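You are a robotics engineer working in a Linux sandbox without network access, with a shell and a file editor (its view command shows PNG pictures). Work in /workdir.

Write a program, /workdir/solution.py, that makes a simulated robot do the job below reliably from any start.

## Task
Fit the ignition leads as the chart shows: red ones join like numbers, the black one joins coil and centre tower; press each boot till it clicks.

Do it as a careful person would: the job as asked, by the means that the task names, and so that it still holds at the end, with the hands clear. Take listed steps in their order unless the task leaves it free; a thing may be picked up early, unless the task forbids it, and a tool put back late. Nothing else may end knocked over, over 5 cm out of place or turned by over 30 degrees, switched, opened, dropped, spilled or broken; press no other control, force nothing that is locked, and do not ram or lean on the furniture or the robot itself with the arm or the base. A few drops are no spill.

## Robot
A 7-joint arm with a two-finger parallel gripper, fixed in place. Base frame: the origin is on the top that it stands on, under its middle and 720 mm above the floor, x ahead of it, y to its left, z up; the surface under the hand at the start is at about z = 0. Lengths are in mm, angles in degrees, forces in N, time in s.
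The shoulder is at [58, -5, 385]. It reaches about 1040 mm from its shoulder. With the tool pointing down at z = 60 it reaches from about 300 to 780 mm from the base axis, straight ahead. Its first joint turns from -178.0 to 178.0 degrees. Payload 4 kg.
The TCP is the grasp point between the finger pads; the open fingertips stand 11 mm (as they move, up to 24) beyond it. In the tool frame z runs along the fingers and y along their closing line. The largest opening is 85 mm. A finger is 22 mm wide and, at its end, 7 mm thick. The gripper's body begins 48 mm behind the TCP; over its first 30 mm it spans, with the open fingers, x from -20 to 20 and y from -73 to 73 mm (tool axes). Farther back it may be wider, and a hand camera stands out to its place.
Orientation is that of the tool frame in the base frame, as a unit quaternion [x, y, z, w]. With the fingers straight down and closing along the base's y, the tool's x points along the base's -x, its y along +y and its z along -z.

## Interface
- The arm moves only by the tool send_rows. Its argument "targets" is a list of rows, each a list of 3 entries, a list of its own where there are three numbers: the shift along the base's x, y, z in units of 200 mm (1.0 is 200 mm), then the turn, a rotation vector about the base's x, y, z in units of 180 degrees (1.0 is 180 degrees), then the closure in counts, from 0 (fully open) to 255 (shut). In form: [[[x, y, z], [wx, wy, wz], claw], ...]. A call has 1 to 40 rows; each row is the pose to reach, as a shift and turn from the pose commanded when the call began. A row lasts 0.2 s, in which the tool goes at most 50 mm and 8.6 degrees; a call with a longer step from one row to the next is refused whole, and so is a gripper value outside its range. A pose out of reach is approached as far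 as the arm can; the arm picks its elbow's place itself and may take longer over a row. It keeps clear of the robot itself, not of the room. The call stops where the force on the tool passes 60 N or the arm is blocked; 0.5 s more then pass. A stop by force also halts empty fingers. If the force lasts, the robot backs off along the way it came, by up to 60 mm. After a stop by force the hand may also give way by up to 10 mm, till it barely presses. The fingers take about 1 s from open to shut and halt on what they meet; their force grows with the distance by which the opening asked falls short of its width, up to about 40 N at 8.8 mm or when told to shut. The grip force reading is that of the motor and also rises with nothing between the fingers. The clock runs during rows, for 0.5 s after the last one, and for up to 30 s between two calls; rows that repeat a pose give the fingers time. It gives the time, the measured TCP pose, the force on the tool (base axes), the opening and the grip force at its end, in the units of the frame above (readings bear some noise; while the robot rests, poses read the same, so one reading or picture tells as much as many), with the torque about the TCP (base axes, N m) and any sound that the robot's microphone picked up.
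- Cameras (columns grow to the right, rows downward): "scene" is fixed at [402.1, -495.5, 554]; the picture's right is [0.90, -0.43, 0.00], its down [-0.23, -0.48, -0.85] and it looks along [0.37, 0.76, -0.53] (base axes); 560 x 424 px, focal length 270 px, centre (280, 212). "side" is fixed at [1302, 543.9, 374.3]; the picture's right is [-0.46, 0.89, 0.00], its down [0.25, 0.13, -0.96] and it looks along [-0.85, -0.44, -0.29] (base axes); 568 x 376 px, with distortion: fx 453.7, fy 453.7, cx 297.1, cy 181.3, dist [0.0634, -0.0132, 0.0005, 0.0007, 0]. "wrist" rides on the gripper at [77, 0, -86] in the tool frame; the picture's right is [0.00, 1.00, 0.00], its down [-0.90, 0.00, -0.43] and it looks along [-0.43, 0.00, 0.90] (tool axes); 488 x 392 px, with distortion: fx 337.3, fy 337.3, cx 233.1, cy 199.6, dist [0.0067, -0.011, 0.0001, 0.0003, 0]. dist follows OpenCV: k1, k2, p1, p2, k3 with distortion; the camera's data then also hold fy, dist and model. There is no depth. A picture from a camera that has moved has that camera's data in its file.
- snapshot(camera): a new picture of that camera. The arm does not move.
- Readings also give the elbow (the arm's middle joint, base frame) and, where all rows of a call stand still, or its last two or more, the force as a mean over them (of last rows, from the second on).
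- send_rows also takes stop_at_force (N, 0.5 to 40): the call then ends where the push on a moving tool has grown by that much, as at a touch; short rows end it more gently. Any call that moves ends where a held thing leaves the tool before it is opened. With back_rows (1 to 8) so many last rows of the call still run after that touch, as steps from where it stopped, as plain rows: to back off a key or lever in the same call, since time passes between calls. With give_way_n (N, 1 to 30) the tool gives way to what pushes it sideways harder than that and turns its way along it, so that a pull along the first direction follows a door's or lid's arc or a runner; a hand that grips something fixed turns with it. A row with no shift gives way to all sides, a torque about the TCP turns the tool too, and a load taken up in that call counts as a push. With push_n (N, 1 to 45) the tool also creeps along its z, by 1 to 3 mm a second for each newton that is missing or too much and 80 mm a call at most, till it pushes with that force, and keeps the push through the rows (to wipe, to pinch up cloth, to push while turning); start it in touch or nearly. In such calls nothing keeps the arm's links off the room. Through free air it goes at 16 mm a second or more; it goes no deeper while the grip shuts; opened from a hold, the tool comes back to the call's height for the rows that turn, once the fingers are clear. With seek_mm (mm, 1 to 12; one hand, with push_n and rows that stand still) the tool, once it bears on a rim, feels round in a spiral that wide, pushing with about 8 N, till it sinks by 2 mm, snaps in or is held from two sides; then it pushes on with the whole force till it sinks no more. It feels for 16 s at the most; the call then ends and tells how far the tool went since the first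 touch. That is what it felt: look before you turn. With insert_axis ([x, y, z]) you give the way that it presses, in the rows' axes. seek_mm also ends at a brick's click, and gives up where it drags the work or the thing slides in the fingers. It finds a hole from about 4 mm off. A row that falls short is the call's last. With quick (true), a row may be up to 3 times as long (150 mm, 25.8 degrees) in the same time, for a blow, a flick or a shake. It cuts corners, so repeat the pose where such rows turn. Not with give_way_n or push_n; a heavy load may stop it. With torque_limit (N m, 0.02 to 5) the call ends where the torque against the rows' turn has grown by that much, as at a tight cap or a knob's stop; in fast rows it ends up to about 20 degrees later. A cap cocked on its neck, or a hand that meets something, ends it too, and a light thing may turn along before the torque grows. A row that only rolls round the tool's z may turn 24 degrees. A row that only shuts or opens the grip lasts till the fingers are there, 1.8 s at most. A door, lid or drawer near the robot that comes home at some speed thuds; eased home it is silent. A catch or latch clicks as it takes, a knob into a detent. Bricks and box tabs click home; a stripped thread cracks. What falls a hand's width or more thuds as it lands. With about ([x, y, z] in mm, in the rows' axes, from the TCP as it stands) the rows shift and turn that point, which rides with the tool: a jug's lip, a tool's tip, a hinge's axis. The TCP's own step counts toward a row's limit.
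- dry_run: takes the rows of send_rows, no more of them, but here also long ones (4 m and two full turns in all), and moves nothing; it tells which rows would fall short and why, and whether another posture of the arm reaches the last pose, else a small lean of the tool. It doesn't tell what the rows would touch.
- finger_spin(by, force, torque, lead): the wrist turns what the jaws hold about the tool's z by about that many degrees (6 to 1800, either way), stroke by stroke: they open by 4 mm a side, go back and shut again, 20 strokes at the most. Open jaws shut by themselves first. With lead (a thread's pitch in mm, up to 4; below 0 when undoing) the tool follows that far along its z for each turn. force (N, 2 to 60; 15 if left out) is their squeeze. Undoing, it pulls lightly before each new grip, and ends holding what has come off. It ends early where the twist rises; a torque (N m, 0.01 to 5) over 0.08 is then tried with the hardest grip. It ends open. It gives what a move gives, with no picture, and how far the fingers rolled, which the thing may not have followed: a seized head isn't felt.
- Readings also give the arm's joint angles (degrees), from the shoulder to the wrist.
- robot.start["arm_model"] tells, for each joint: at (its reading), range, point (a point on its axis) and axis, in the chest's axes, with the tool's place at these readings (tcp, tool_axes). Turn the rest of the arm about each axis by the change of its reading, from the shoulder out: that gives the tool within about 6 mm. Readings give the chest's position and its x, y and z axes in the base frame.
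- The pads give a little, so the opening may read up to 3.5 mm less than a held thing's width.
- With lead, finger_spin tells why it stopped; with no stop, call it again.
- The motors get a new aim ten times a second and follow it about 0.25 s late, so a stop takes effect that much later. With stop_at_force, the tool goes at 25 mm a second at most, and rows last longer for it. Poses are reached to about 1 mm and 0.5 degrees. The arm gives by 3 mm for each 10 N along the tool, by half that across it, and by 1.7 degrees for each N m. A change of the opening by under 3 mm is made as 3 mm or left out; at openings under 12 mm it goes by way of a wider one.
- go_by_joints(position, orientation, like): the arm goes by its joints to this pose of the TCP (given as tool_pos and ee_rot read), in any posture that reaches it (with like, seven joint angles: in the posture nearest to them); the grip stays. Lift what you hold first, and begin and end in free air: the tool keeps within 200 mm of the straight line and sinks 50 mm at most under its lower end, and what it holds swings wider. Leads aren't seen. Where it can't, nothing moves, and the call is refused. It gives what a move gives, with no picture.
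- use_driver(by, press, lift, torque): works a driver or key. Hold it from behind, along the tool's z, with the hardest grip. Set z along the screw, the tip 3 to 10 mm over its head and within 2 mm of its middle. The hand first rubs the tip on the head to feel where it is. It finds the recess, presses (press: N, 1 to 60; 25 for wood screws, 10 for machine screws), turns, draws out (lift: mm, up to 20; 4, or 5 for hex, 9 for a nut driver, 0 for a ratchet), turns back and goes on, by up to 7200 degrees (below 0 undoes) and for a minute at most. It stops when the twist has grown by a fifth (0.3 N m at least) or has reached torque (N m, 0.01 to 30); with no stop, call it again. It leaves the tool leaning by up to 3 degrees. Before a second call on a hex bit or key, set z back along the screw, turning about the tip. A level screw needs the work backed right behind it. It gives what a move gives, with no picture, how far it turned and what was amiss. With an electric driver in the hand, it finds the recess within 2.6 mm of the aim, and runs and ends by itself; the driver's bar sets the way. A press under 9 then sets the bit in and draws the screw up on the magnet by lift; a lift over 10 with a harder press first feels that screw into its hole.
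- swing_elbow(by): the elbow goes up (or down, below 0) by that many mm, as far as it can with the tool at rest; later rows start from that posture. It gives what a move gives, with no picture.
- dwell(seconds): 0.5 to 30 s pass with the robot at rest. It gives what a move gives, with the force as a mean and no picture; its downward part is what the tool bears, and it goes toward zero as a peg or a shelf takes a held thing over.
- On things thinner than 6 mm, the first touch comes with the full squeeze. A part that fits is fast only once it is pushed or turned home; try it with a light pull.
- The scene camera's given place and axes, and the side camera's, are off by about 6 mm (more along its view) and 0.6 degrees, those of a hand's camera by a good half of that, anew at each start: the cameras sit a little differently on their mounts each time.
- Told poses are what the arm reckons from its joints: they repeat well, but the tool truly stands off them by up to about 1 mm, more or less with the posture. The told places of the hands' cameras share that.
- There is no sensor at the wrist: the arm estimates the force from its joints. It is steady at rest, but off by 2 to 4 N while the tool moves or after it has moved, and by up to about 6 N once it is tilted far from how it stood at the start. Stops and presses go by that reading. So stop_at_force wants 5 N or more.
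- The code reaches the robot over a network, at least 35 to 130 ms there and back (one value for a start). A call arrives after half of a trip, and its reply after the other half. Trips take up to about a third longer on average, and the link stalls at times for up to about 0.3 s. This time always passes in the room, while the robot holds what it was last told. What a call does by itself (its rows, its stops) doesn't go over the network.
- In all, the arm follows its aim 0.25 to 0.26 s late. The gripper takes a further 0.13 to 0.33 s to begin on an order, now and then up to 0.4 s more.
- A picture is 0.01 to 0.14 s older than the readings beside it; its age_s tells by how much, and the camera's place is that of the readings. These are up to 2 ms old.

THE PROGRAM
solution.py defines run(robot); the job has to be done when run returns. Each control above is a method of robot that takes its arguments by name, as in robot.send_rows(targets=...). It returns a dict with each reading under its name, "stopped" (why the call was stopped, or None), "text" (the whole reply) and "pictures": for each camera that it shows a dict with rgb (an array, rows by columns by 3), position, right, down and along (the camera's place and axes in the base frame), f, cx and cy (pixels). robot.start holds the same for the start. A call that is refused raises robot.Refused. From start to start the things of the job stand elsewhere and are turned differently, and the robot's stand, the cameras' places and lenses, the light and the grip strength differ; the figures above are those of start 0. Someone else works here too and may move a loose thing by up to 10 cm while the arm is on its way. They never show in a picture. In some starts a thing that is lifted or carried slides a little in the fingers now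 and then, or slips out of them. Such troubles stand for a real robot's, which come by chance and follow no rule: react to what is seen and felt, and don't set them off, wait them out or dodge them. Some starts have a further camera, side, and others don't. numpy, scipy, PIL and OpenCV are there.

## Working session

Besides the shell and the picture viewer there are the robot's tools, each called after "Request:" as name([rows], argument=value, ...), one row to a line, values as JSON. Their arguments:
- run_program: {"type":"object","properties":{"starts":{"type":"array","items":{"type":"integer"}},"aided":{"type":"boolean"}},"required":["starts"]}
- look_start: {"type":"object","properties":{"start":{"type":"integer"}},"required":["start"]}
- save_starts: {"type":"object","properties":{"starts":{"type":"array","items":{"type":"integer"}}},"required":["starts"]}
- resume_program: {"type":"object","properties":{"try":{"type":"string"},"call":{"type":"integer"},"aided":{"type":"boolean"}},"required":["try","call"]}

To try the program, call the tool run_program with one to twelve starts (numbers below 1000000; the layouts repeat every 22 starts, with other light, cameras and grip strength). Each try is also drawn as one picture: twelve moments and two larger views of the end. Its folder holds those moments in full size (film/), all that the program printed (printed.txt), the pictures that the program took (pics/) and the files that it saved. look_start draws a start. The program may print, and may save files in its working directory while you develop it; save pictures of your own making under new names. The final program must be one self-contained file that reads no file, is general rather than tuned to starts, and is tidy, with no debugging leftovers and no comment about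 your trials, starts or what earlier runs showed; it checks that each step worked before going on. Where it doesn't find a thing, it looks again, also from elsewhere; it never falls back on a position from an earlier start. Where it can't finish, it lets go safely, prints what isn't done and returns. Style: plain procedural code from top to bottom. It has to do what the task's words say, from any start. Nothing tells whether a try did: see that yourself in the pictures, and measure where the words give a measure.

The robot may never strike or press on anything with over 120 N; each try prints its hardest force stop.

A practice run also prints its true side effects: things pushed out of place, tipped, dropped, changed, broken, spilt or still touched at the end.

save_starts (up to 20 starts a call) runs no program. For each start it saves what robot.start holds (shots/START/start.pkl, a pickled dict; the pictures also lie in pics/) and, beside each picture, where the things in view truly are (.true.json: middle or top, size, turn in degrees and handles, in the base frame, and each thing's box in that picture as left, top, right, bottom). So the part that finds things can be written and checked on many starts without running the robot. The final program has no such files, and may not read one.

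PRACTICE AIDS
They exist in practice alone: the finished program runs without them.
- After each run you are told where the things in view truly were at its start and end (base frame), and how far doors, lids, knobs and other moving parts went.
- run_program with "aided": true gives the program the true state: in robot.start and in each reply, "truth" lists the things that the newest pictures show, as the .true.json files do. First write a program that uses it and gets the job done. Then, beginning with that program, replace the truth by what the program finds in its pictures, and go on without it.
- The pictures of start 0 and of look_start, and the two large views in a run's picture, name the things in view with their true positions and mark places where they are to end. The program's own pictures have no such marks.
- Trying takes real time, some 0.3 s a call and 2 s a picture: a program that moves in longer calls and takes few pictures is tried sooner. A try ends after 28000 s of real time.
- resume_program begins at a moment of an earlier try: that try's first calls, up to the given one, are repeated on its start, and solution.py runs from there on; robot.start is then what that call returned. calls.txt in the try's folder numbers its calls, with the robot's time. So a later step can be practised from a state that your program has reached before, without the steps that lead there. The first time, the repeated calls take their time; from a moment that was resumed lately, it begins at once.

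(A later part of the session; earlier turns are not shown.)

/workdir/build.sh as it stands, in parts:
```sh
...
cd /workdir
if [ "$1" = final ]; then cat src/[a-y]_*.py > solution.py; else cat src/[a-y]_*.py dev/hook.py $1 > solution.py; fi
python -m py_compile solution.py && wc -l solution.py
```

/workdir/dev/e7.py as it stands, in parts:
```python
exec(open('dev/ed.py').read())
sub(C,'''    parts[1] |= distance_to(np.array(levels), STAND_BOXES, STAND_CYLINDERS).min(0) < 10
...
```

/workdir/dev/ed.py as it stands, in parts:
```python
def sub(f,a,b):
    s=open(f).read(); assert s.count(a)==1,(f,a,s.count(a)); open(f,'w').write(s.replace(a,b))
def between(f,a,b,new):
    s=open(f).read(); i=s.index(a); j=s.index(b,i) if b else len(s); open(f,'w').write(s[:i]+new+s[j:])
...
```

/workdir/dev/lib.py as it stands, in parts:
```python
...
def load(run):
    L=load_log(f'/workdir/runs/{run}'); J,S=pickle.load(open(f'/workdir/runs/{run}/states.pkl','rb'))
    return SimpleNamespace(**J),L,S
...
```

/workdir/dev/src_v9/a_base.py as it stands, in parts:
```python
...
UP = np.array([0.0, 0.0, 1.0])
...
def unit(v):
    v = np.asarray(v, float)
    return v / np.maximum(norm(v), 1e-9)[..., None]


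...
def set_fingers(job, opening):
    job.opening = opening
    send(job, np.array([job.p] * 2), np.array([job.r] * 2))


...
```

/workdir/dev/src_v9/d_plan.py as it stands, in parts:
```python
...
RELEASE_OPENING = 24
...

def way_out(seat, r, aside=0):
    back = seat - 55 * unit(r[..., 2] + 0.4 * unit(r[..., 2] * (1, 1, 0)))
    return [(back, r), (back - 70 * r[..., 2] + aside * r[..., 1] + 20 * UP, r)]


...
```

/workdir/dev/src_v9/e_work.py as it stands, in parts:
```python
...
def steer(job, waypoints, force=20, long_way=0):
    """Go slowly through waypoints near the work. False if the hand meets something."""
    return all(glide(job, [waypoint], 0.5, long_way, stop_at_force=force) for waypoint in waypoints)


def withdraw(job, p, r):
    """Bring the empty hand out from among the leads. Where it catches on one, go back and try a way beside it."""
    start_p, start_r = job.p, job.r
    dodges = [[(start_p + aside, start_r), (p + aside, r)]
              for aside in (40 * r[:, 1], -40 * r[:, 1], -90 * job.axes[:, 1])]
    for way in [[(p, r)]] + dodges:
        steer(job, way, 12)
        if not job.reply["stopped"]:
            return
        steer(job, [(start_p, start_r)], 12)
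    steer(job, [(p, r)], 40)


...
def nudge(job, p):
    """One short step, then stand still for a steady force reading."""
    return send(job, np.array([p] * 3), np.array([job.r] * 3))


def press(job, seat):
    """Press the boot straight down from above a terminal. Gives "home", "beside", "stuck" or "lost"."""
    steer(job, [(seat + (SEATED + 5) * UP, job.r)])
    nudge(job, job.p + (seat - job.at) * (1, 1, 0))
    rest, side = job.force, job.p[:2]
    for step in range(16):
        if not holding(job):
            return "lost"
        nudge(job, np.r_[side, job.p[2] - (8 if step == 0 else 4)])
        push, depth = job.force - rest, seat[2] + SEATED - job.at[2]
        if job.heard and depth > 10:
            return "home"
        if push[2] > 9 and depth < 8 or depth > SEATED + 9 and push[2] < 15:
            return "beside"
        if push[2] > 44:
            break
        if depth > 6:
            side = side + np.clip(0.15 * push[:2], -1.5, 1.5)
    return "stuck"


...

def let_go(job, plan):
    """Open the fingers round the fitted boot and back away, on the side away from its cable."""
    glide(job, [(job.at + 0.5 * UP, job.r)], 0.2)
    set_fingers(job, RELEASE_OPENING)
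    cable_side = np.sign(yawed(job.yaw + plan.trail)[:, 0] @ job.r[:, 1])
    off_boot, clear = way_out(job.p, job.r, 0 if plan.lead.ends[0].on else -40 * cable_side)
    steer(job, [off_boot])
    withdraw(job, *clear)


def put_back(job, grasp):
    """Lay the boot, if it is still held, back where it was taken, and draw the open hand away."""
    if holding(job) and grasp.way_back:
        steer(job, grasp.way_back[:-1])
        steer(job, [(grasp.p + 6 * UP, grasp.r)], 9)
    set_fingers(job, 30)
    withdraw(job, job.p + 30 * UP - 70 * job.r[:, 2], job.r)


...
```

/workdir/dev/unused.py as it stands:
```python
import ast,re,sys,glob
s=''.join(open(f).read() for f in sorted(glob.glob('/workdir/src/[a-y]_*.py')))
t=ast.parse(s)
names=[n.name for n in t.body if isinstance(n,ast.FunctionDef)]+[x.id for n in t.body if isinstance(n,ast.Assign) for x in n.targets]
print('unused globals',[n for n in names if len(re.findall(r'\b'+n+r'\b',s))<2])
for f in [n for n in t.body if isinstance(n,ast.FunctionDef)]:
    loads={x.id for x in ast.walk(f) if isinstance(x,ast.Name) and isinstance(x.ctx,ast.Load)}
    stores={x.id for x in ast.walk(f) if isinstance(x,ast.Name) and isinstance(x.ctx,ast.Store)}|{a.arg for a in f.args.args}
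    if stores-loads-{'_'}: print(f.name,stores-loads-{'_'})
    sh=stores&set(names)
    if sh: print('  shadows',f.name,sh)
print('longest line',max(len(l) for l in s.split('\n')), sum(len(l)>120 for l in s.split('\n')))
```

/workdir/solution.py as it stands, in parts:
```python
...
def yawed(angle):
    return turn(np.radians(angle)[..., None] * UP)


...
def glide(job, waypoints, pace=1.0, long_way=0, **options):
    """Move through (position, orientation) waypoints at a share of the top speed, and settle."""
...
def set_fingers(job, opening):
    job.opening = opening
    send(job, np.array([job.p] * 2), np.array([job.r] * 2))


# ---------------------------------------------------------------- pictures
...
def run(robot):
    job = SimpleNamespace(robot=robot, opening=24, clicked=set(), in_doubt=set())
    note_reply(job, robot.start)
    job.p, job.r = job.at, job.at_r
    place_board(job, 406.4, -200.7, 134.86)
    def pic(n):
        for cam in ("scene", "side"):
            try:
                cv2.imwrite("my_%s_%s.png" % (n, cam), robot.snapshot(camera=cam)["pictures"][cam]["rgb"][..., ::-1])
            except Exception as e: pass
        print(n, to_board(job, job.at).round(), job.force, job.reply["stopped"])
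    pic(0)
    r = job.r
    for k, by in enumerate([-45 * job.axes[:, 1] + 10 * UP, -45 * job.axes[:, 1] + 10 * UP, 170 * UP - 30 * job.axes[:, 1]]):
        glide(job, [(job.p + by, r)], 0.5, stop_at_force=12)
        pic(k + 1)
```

Request:
resume_program(try="025_start350", call=182)

```text
start 350: the program ran to its end; ended at 418 s after 11 calls; force stops 0; side effects: ig red1 lead is still touched; picture: runs/027_start350/film.png
truly, at the start (base frame, mm): red ignition lead middle [553.0, 19.0, -9.0]; red lead boot middle [738.0, -16.0, -137.0], turned -35.0 degrees; red lead boot middle [324.0, 94.0, 8.0], turned 66.0 degrees; red ignition lead middle [721.0, -224.0, 8.0]; red lead boot middle [885.0, -415.0, 8.0], turned -136.0 degrees; red lead boot middle [594.0, -11.0, 24.0], turned -146.0 degrees; red ignition lead middle [616.0, -99.0, 4.0]; red lead boot middle [811.0, -258.0, 8.0], turned -128.0 degrees; red lead boot middle [422.0, 62.0, 8.0], turned -130.0 degrees; red ignition lead middle [625.0, -227.0, 4.0]; red lead boot middle [804.0, -404.0, 8.0], turned -135.0 degrees; red lead boot middle [446.0, -49.0, 8.0], turned -135.0 degrees; black ignition lead middle [459.0, -104.0, 5.0]; black lead boot middle [560.0, -225.0, 8.0], turned -140.0 degrees; black lead boot middle [358.0, 16.0, 8.0], turned -140.0 degrees
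truly, at the end (base frame, mm): red ignition lead middle [493.0, -227.0, 217.0]; red lead boot middle [495.0, -289.0, 100.0], turned 146.0 degrees; red lead boot middle [374.0, -202.0, 119.0], turned -18.0 degrees; red ignition lead middle [721.0, -224.0, 7.0]; red lead boot middle [885.0, -415.0, 8.0], turned -136.0 degrees; red lead boot middle [585.0, -14.0, 10.0], turned -162.0 degrees; red ignition lead middle [616.0, -99.0, 4.0]; red lead boot middle [811.0, -258.0, 8.0], turned -128.0 degrees; red lead boot middle [422.0, 62.0, 8.0], turned -130.0 degrees; red ignition lead middle [505.0, -269.0, 227.0]; red lead boot middle [544.0, -341.0, 99.0], turned -106.0 degrees; red lead boot middle [406.0, -235.0, 119.0], turned -41.0 degrees; black ignition lead middle [459.0, -105.0, 5.0]; black lead boot middle [560.0, -225.0, 8.0], turned -140.0 degrees; black lead boot middle [358.0, 16.0, 8.0], turned -140.0 degrees; lead chart middle [405.0, -452.0, 133.0], turned 134.0 degrees
0 [-62. -21. 160.] [ 0.5  1.7 -0.7] None
1 [-61. -66. 170.] [-2.4 -0.3 -1.4] None
2 [ -62. -110.  180.] [-4.   0.  -3.5] None
3 [ -58. -110.  208.] [-4.9  0.3 -3. ] stopped in row 3: the force on the tool changed by as much as was asked; the commanded pose now lies on the row's line, as far along as the tool got
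```

```bash
cd /workdir && cat > dev/four.py <<'EOF'
import cv2,numpy as np,glob,sys
d=sys.argv[1]
rows=[]
for cam,box,sc in (('scene',eval(sys.argv[2]),2.2),('side',eval(sys.argv[3]),2.2)):
    ims=[cv2.imread(f) for f in sorted(glob.glob(d+'/my_*_%s.png'%cam))]
    h,w=ims[0].shape[:2]
    ims=[cv2.resize(i[int(h*box[0]):int(h*box[1]),int(w*box[2]):int(w*box[3])],None,fx=sc,fy=sc,interpolation=cv2.INTER_CUBIC) for i in ims]
    rows.append(np.hstack(ims))
W=max(r.shape[1] for r in rows)
cv2.imwrite('m.png',np.vstack([np.pad(r,((0,0),(0,W-r.shape[1]),(0,0))) for r in rows]))
EOF
python dev/four.py runs/027_start350 "(.2,.66,.45,.78)" "(0,1,0,1)"; python - <<'EOF'
import cv2
im=cv2.imread('/workdir/runs/027_start350/my_2_side.png'); cv2.imwrite('/workdir/m2.png',cv2.resize(im,None,fx=2,fy=2))
EOF
```

```text
(no output)
```

View /workdir/m2.png

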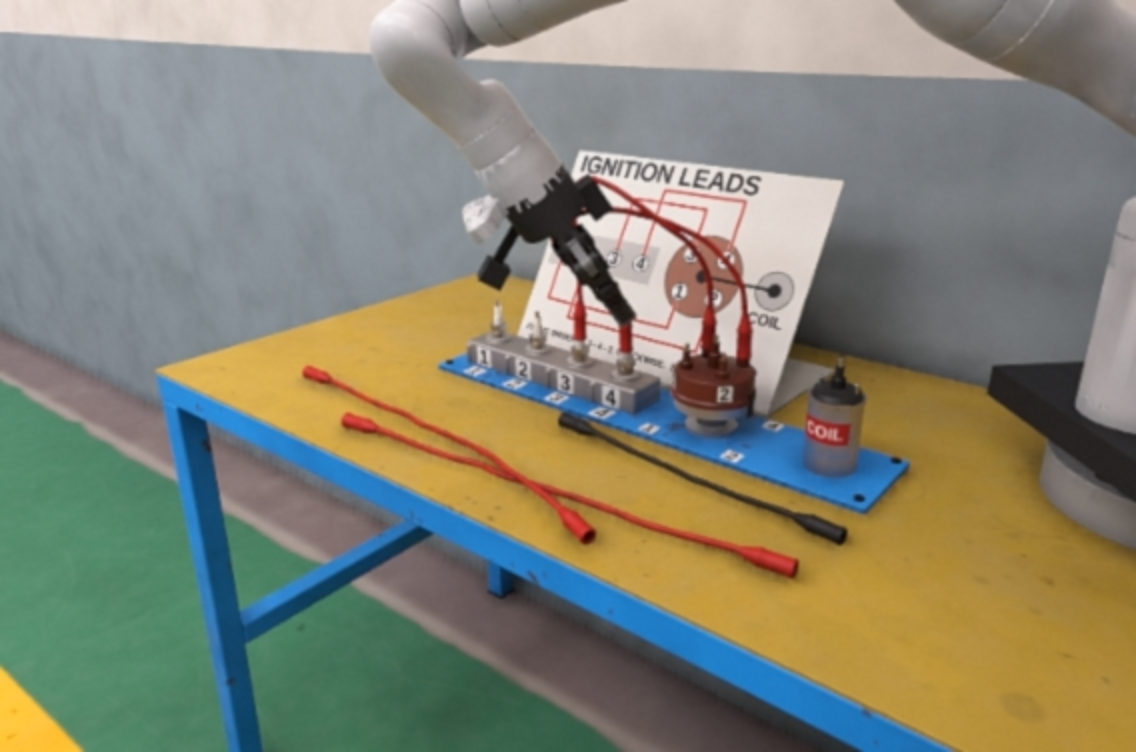

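```bash
cd /workdir && python - <<'EOF'
import glob,re,collections
C=collections.defaultdict(collections.Counter)
for d in sorted(glob.glob('runs/02[0-5]_start*')+glob.glob('runs/01[7-9]_start*')):
    try: L=open(d+'/dev.txt').read().split('\n')
    except: continue
    plan=None; done=set()
    for l in L:
        if 'plan_fit' in l and 'None' not in l: plan=l
        if ' press ' in l and ' home ' in l:
            m=re.search(r'\] (.*?) mouth .*slant (\d+) .*head (\d+) trail (-?\d+)',plan)
            name=m[1]; num=name[-1]
            other={'coil':'centre tower','centre tower':'coil'}.get(name) or ('plug ' if 'tower' in name else 'tower ')+num
            C[name,'2nd' if other in done else '1st'][int(m[3]),int(m[2])]+=1; done.add(name)
for k in sorted(C): print(k, ' '.join('%d/%d:%d'%(*a,b) for a,b in sorted(C[k].items())))
EOF
```

```text
('centre tower', '1st') 50/25:1 70/15:1 70/25:2 70/35:11 80/25:3 80/35:2 80/45:15 80/55:1 90/15:1 90/45:12 90/55:4 100/25:3 100/35:2 100/45:2 100/55:1 110/15:2 110/25:9 110/35:5 110/45:1 120/25:1 120/35:2 130/25:2 140/35:1
('coil', '2nd') 60/15:1 60/25:1 60/35:1 60/45:5 60/55:1 70/15:1 70/25:3 70/35:4 70/45:7 80/25:6 80/35:3 80/45:16 80/55:4 90/35:1 90/45:8 90/55:2 100/45:9 100/55:1 110/45:3 120/45:7
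('plug 1', '1st') 80/15:1 90/25:4 90/35:6 90/45:7 100/25:1 100/35:7 100/45:12 100/55:2 110/35:2 110/45:20 110/55:1 120/45:2
('plug 1', '2nd') 90/45:4 100/25:1 110/45:2 120/45:8 120/55:3
('plug 2', '1st') 50/25:1 60/35:2 70/45:3 80/35:1 80/45:3 90/25:1 90/35:3 90/45:20 90/55:1 100/25:1 100/35:4 100/45:14 110/25:1 110/45:2
('plug 2', '2nd') 50/25:1 60/25:1 70/45:2 80/45:1 90/45:2 90/55:2 100/35:1 100/45:4 100/55:3 110/25:1 110/45:9
('plug 3', '1st') 50/25:1 60/25:2 60/35:2 70/35:1 70/45:2 80/35:2 80/45:10 90/25:4 90/35:10 90/45:21 90/55:9 100/15:4 100/25:1 100/35:8 100/45:5 100/55:1
('plug 3', '2nd') 80/45:1 90/45:2
('plug 4', '1st') 50/45:1 60/55:1 70/45:12 80/25:4 80/35:9 80/45:25 80/55:2 90/25:2 90/35:5 90/45:7 100/35:1 110/45:4 110/55:1
('plug 4', '2nd') 60/45:1 90/45:10 100/45:1 130/55:1
('tower 1', '1st') 70/15:1 80/45:4 90/15:1 90/35:1 90/45:3 100/25:1 100/45:7
('tower 1', '2nd') 70/55:1 80/25:1 90/45:18 100/25:1 100/35:5 100/45:39
('tower 2', '1st') 80/45:1 90/35:5 90/45:6 90/55:1 100/15:1 100/25:3 100/35:1 100/45:3 110/25:2 120/15:1 120/35:1 150/25:2
('tower 2', '2nd') 50/45:1 60/45:1 70/25:1 80/45:8 90/45:15 100/25:1 100/35:4 100/45:16 110/25:1 110/45:8 120/45:1
('tower 3', '1st') 60/35:1
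('tower 3', '2nd') 40/45:1 50/35:8 50/45:30 50/55:30 60/35:6 60/45:7 60/55:2
('tower 4', '1st') 130/45:3 140/25:1 140/35:6
('tower 4', '2nd') 40/35:1 50/25:1 50/35:7 50/45:52 50/55:10 130/35:2
```

```bash
cd /workdir && cat > dev/variant.py <<'EOF'
import sys
s=open('solution.py').read()
a=s.index("    r = job.r\n    for k")
s=s[:a]+"    r = job.r\n    for k, (by, yaw, opening) in enumerate(%s):\n" % sys.argv[1] + '''        job.opening = opening
        glide(job, [(job.p + job.axes @ by, yawed(yaw) @ job.r)], 0.5, stop_at_force=12)
        pic(k + 1)
'''
open('solution.py','w').write(s)
EOF
python dev/variant.py "[((35,-29,5),0,24), ((35,-29,5),0,24), ((0,-60,30),0,24), ((0,-30,150),0,24)]"
```

```text
(no output)
```

Request:
resume_program(try="025_start350", call=182)

```text
start 350: the program ran to its end; ended at 426 s after 14 calls; force stops 0; side effects: none; picture: runs/028_start350/film.png
truly, at the start (base frame, mm): red ignition lead middle [553.0, 19.0, -9.0]; red lead boot middle [738.0, -16.0, -137.0], turned -35.0 degrees; red lead boot middle [324.0, 94.0, 8.0], turned 66.0 degrees; red ignition lead middle [721.0, -224.0, 8.0]; red lead boot middle [885.0, -415.0, 8.0], turned -136.0 degrees; red lead boot middle [594.0, -11.0, 24.0], turned -146.0 degrees; red ignition lead middle [616.0, -99.0, 4.0]; red lead boot middle [811.0, -258.0, 8.0], turned -128.0 degrees; red lead boot middle [422.0, 62.0, 8.0], turned -130.0 degrees; red ignition lead middle [625.0, -227.0, 4.0]; red lead boot middle [804.0, -404.0, 8.0], turned -135.0 degrees; red lead boot middle [446.0, -49.0, 8.0], turned -135.0 degrees; black ignition lead middle [459.0, -104.0, 5.0]; black lead boot middle [560.0, -225.0, 8.0], turned -140.0 degrees; black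 lead boot middle [358.0, 16.0, 8.0], turned -140.0 degrees
truly, at the end (base frame, mm): red ignition lead middle [438.0, -252.0, 237.0]; red lead boot middle [494.0, -290.0, 99.0], turned 147.0 degrees; red lead boot middle [373.0, -202.0, 119.0], turned -18.0 degrees; red ignition lead middle [721.0, -224.0, 7.0]; red lead boot middle [885.0, -415.0, 8.0], turned -136.0 degrees; red lead boot middle [585.0, -14.0, 10.0], turned -162.0 degrees; red ignition lead middle [616.0, -99.0, 4.0]; red lead boot middle [811.0, -258.0, 8.0], turned -128.0 degrees; red lead boot middle [422.0, 62.0, 8.0], turned -130.0 degrees; red ignition lead middle [480.0, -286.0, 236.0]; red lead boot middle [544.0, -341.0, 99.0], turned -106.0 degrees; red lead boot middle [406.0, -235.0, 119.0], turned -41.0 degrees; black ignition lead middle [459.0, -105.0, 5.0]; black lead boot middle [560.0, -225.0, 8.0], turned -140.0 degrees; black lead boot middle [358.0, 16.0, 8.0], turned -140.0 degrees
0 [-62. -21. 160.] [ 0.5  1.7 -0.7] None
1 [-27. -50. 165.] [-1.3  0.4 -1. ] None
2 [  8. -80. 170.] [-1.3  1.6 -1.6] None
3 [   8. -139.  200.] [-1.   0.   0.1] None
4 [   8. -169.  350.] [-1.1  1.5  0.3] None
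```

```bash
cd /workdir && python - <<'EOF'
import pickle,numpy as np
f=open('runs/025_start350/log.pkl','rb'); k=0; prev=None
while True:
    try: e=pickle.load(f)
    except EOFError: break
    for t in e['truth'] or []:
        if 'boot' in t['name'] and np.hypot(t['centre'][0]-373,t['centre'][1]+202)<6:
            v=(tuple(t['centre']),t.get('tilt'))
            if v!=prev: print(k,e['t'],v)
            prev=v
    k+=1
EOF
grep -n "heard" runs/025_start350/dev.txt | cut -c1-120
python dev/variant.py "[((54,-45,-64),0,24), ((0,-60,60),0,24), ((0,-30,120),0,24)]"
```

```text
17 108.5 ((373.0, -201.0, 166.0), 0)
18 141.6 ((373.0, -202.0, 119.0), 0)
41 444.9 ((375.0, -203.0, 122.0), 5)
42 447.0 ((374.0, -203.0, 122.0), 4)
59 568.1 ((374.0, -203.0, 122.0), 3)
59: 444.9   ! None ['heard: pop'] [-0.9  1.7 -1.3] [ -5.4  -9.9   7.6 116.9  -8.4  49.5  66.6] [ 106.  -114.8  426.5]
60: 447.0   ! None ['heard: thud'] [-1.5  2.8  1. ] [-30.8  22.5  32.3  72.5 -42.2  94.9 107. ] [-88.4  -7.3 496.5]
```

Request:
resume_program(try="025_start350", call=184)

```text
start 350: the program ran to its end; ended at 429 s after 11 calls; force stops 0; side effects: none; picture: runs/029_start350/film.png
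truly, at the start (base frame, mm): red ignition lead middle [553.0, 19.0, -9.0]; red lead boot middle [738.0, -16.0, -137.0], turned -35.0 degrees; red lead boot middle [324.0, 94.0, 8.0], turned 66.0 degrees; red ignition lead middle [721.0, -224.0, 8.0]; red lead boot middle [885.0, -415.0, 8.0], turned -136.0 degrees; red lead boot middle [594.0, -11.0, 24.0], turned -146.0 degrees; red ignition lead middle [616.0, -99.0, 4.0]; red lead boot middle [811.0, -258.0, 8.0], turned -128.0 degrees; red lead boot middle [422.0, 62.0, 8.0], turned -130.0 degrees; red ignition lead middle [625.0, -227.0, 4.0]; red lead boot middle [804.0, -404.0, 8.0], turned -135.0 degrees; red lead boot middle [446.0, -49.0, 8.0], turned -135.0 degrees; black ignition lead middle [459.0, -104.0, 5.0]; black lead boot middle [560.0, -225.0, 8.0], turned -140.0 degrees; black lead boot middle [358.0, 16.0, 8.0], turned -140.0 degrees
truly, at the end (base frame, mm): red ignition lead middle [458.0, -256.0, 234.0]; red lead boot middle [495.0, -289.0, 100.0], turned 145.0 degrees; red lead boot middle [373.0, -203.0, 119.0], turned -19.0 degrees; red ignition lead middle [721.0, -224.0, 7.0]; red lead boot middle [885.0, -415.0, 8.0], turned -136.0 degrees; red lead boot middle [585.0, -14.0, 10.0], turned -162.0 degrees; red ignition lead middle [616.0, -99.0, 4.0]; red lead boot middle [811.0, -258.0, 8.0], turned -128.0 degrees; red lead boot middle [422.0, 62.0, 8.0], turned -130.0 degrees; red ignition lead middle [474.0, -291.0, 236.0]; red lead boot middle [544.0, -341.0, 99.0], turned -106.0 degrees; red lead boot middle [406.0, -235.0, 119.0], turned -41.0 degrees; black ignition lead middle [459.0, -105.0, 5.0]; black lead boot middle [560.0, -225.0, 8.0], turned -140.0 degrees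; black lead boot middle [358.0, 16.0, 8.0], turned -140.0 degrees; lead chart middle [405.0, -452.0, 133.0], turned 134.0 degrees
0 [-81. -51. 240.] [-5.6  1.8 -5.4] stopped in row 2: the force on the tool changed by as much as was asked; the commanded pose now lies on the row's line, as far along as the tool got
1 [-27. -98. 178.] [-0.7  1.5 -1.1] None
2 [ -28. -158.  238.] [-0.4  1.  -0.5] None
3 [ -28. -177.  312.] [-1.3  1.7 -1.6] None
```

```bash
cd /workdir && export OMP_NUM_THREADS=1 && cat > dev/seats.py <<'EOF'
import pickle,numpy as np,glob,sys,re,collections
T={"plug 1": (-340, 0, 94), "plug 2": (-268, 0, 94), "plug 3": (-196, 0, 94), "plug 4": (-124, 0, 94),"tower 1": (-23.3, -23.3, 113), "tower 2": (23.3, -23.3, 113),"tower 3": (-23.3, 23.3, 113), "tower 4": (23.3, 23.3, 113),"centre tower": (0, 0, 121), "coil": (145, 0, 129)}
C=collections.defaultdict(collections.Counter)
for d in sorted(sum([glob.glob('runs/%s_start*'%a) for a in sys.argv[1:]],[])):
    try: job,_=pickle.load(open(d+'/states.pkl','rb')); f=open(d+'/log.pkl','rb')
    except: continue
    H=collections.defaultdict(list); k=0
    while True:
        try: e=pickle.load(f)
        except EOFError: break
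        for t in e['truth'] or []:
            if 'boot' not in t['name']: continue
            c=(np.array(t['centre'])-job['origin'])@job['axes']
            for n,p in T.items():
                if np.hypot(*(c-p)[:2])<7 and 0<c[2]-p[2]<16 and (not H[n] or H[n][-1][1]!=c[2]): H[n].append((k,c[2],t.get('tilt')))
        k+=1
    for n,h in H.items():
        if not h: continue
        C[n.split()[0]][h[-1][1]]+=1
        if max(x[1] for x in h)-T[n][2]>6.5+(n[0]!='p')*.9: print(d,n,[(a,float(b),c) for a,b,c in h])
for n in C: print(n,{float(k):v for k,v in sorted(C[n].items())})
EOF
python dev/seats.py 022 023 024 025
```

```text
runs/022_start187 plug 2 [(83, 101.0, 1)]
runs/022_start197 plug 3 [(42, 100.99999999999999, 1)]
runs/023_start198 plug 4 [(15, 101.0, 0)]
runs/024_start263 plug 3 [(36, 101.0, 3)]
runs/024_start263 plug 1 [(86, 101.0, 0)]
runs/025_start270 plug 1 [(100, 101.0, 1)]
runs/025_start285 plug 4 [(15, 101.0, 0)]
runs/025_start350 tower 4 [(18, 119.0, 0), (41, 122.0, 5)]
plug {98.99999999999997: 8, 98.99999999999999: 26, 99.0: 85, 99.00000000000003: 7, 99.00000000000004: 3, 99.99999999999999: 5, 100.0: 32, 100.00000000000003: 1, 100.00000000000004: 1, 100.99999999999999: 1, 101.0: 6}
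tower {118.99999999999996: 4, 118.99999999999997: 4, 118.99999999999999: 31, 119.0: 117, 119.00000000000003: 7, 119.00000000000006: 4, 119.99999999999999: 1, 120.0: 5, 120.00000000000003: 1, 122.0: 1}
centre {126.99999999999997: 1, 126.99999999999999: 8, 127.0: 30, 127.00000000000003: 1, 127.00000000000006: 1, 127.99999999999996: 1, 128.0: 1, 128.00000000000003: 1}
coil {134.99999999999994: 1, 134.99999999999997: 9, 135.0: 31, 135.00000000000003: 2, 135.00000000000006: 1}
```

```bash
cd /workdir && for a in "022_start187 plug.2" "022_start197 plug.3" "023_start198 plug.4" "024_start263 plug.3" "024_start263 plug.1" "025_start270 plug.1" "025_start285 plug.4"; do set -- $a; awk -v n="$2" '/plan_fit/{p=($0 ~ "\\] " n)} p&&/ press /{print FILENAME, $0}' runs/$1/dev.txt | cut -c1-200; done; echo; awk '/plan_fit/{p=($0 ~ "\\] plug")} p&&/ press /{print $0}' runs/025_start306/dev.txt runs/025_start279/dev.txt| cut -c1-200; grep -n "SEATED\b" src/*.py | head -4; sed -n '/^def boot_on/,/^$/p' src/*.py
```

```text
runs/022_start187/dev.txt  836.7 press [pic 82, cpu 0.0] home 2.4:0,0,-2 6.1:0,1,0 9.3:2,3,1 13.5:1,2,1 15.1:-1,1,8 19.1:1,0,9*
runs/022_start197/dev.txt  449.7 press [pic 41, cpu 0.0] home 2.8:-1,1,2 5.6:-2,2,3 9.3:-2,2,3 10.7:-2,1,9 15.1:-2,0,10*
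runs/023_start198/dev.txt  101.4 press [pic 14, cpu 0.0] home 3.2:0,-1,0 7.3:0,0,0 9.8:2,2,4 13.4:1,1,5 14.6:0,0,10 19.1:0,-1,10*
runs/024_start263/dev.txt  373.4 press [pic 35, cpu 0.0] home 2.9:-1,0,2 5.8:0,1,5 9.5:0,1,5 12.8:0,2,6 14.5:-1,1,13 18.4:-1,1,14*
runs/024_start263/dev.txt  930.2 press [pic 85, cpu 0.0] home 2.4:0,0,0 6.4:0,2,-1 9.2:0,3,3 13.1:0,2,4 14.9:0,2,10 18.8:0,0,9*
runs/025_start270/dev.txt 1032.7 press [pic 99, cpu 0.0] home 3.0:0,-2,0 7.0:1,0,1 9.6:3,-2,3 13.3:2,-1,4 14.7:1,-1,9 18.9:0,-2,10*
runs/025_start285/dev.txt  106.9 press [pic 14, cpu 0.0] home 3.1:0,0,-1 6.6:0,0,0 9.3:0,-1,2 12.9:0,0,2 14.6:-1,-1,10 18.6:0,-1,10*

 221.4 press [pic 25, cpu 0.0] home 3.3:1,0,0 6.9:0,0,1 9.0:0,0,3 12.7:0,2,3 13.8:0,2,9 15.1:0,2,14 19.9:-1,2,14*
 314.6 press [pic 32, cpu 0.0] home 3.1:0,1,0 6.9:1,0,1 8.6:0,1,3 11.9:0,1,4 13.1:-1,2,9 14.4:0,1,14 19.6:0,2,12*
 798.9 press [pic 75, cpu 0.0] home 1.8:0,0,0 5.8:0,0,0 8.6:-2,2,1 12.2:-1,1,3 13.2:-2,2,7 14.4:-3,2,10 15.0:-4,3,14 20.2:-2,1,14*
 984.3 press [pic 94, cpu 0.0] home 3.1:0,0,0 6.8:0,0,0 8.5:0,0,3 12.3:0,1,4 13.1:-1,2,8 14.3:-2,4,12 19.5:-1,2,10*
  98.3 press [pic 14, cpu 0.0] home 3.3:0,0,0 6.9:0,0,1 9.4:-1,0,6 12.3:0,0,6 13.6:-1,-1,12 18.5:-1,0,10*
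 289.0 press [pic 30, cpu 0.0] home 3.4:0,0,0 7.2:0,0,0 9.6:-1,-1,3 13.1:0,-1,3 14.7:0,0,10 18.7:0,0,9*
 745.6 press [pic 72, cpu 0.0] home 3.2:0,0,0 6.9:0,0,1 9.7:1,0,5 13.3:1,0,5 15.1:2,-1,12 19.7:0,0,11*
 929.0 press [pic 91, cpu 0.0] home 3.9:0,0,0 7.3:0,0,0 10.2:0,-1,4 13.6:1,-1,5 15.3:1,-1,12 20.0:0,-1,9*
src/c_leads.py:7:SEATED = 19
src/c_leads.py:289:    mouth = to_base(job, TERMINALS[name]) - SEATED * UP
src/e_work.py:187:    steer(job, [(seat + (SEATED + 5) * UP, job.r)])
src/e_work.py:194:        push, depth = job.force - rest, seat[2] + SEATED - job.at[2]
def boot_on(job, name):
    """The boot as it stands when pressed home on a terminal."""
    mouth = to_base(job, TERMINALS[name]) - SEATED * UP
    return SimpleNamespace(colour=colour_for(name), mouth=mouth, axis=-UP, score=0.8, on=name)
```

```bash
cd /workdir && python - <<'EOF'
exec(open('dev/ed.py').read())
sub(E,'''    """Bring the empty hand out from among the leads. Where it catches on one, go back and try a way beside it."""
    start_p, start_r = job.p, job.r
    dodges = [[(start_p + aside, start_r), (p + aside, r)]
              for aside in (40 * r[:, 1], -40 * r[:, 1], -90 * job.axes[:, 1])]
''','''    """Bring the empty hand out from among the leads. Where it catches on one, go back and try a low way beside it."""
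    start_p, start_r, front = job.p, job.r, -job.axes[:, 1]
    low, side = np.r_[start_p[:2], min(start_p[2], 175)], unit(start_r[:, 1] * (1, 1, 0))
    side = side if side @ front > 0 else -side
    dodges = [[(low + aside, start_r), (p + aside, r)] for aside in (70 * side, 90 * front, -40 * side)]
''')
sub(E,'''        if job.heard and depth > 10:
            return "home"
''','''        if job.heard and depth > 10:
            nudge(job, job.p - 4 * UP)
            return "home"
''')
sub(E,'''    """Press the boot straight down from above a terminal. Gives "home", "beside", "stuck" or "lost"."""''','''    """Press the boot down on a terminal, till just past its click. Gives "home", "beside", "stuck" or "lost"."""''')
between(E,'def let_go(job, plan):','def put_back(','''def let_go(job, plan):
    """Open the fingers round the fitted boot and back away, on the side away from a trailing cable.
    At the cap a knuckle may stand under an arch, so the hand steps out sideways before it rises."""
    glide(job, [(job.at + 0.5 * UP, job.r)], 0.2)
    set_fingers(job, RELEASE_OPENING)
    (off_boot, r), (clear, _) = way_out(job.p, job.r)
    side, aside = r[:, 1], 0
    steer(job, [(off_boot, r)])
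    if not plan.lead.ends[0].on:
        aside = -40 * np.sign(yawed(job.yaw + plan.trail)[:, 0] @ side)
    elif "tower" in plan.name:
        aside = -110 * job.axes[:, 1] @ side
        steer(job, [(off_boot + aside * side, r)], 12)
    withdraw(job, clear + aside * side, r)


''')
sub(D,'def way_out(seat, r, aside=0):','def way_out(seat, r):')
sub(D,'(back - 70 * r[..., 2] + aside * r[..., 1] + 20 * UP, r)','(back - 70 * r[..., 2] + 20 * UP, r)')
EOF
grep -n "def let_go" -A 22 src/e_work.py; ./build.sh; python dev/unused.py; awk 'length>120' src/*.py
```

```text
241:def let_go(job, plan):
242-    """Open the fingers round the fitted boot and back away, on the side away from a trailing cable.
243-    At the cap a knuckle may stand under an arch, so the hand steps out sideways before it rises."""
244-    glide(job, [(job.at + 0.5 * UP, job.r)], 0.2)
245-    set_fingers(job, RELEASE_OPENING)
246-    (off_boot, r), (clear, _) = way_out(job.p, job.r)
247-    side, aside = r[:, 1], 0
248-    steer(job, [(off_boot, r)])
249-    if not plan.lead.ends[0].on:
250-        aside = -40 * np.sign(yawed(job.yaw + plan.trail)[:, 0] @ side)
251-    elif "tower" in plan.name:
252-        aside = -110 * job.axes[:, 1] @ side
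253-        steer(job, [(off_boot + aside * side, r)], 12)
254-    withdraw(job, clear + aside * side, r)
255-
256-
257-def put_back(job, grasp):
258-    """Lay the boot, if it is still held, back where it was taken, and draw the open hand away."""
259-    if holding(job) and grasp.way_back:
260-        steer(job, grasp.way_back[:-1])
261-        steer(job, [(grasp.p + 6 * UP, grasp.r)], 9)
262-    set_fingers(job, 30)
263-    withdraw(job, job.p + 30 * UP - 70 * job.r[:, 2], job.r)
1594 solution.py
unused globals ['run']
longest line 120 0
```

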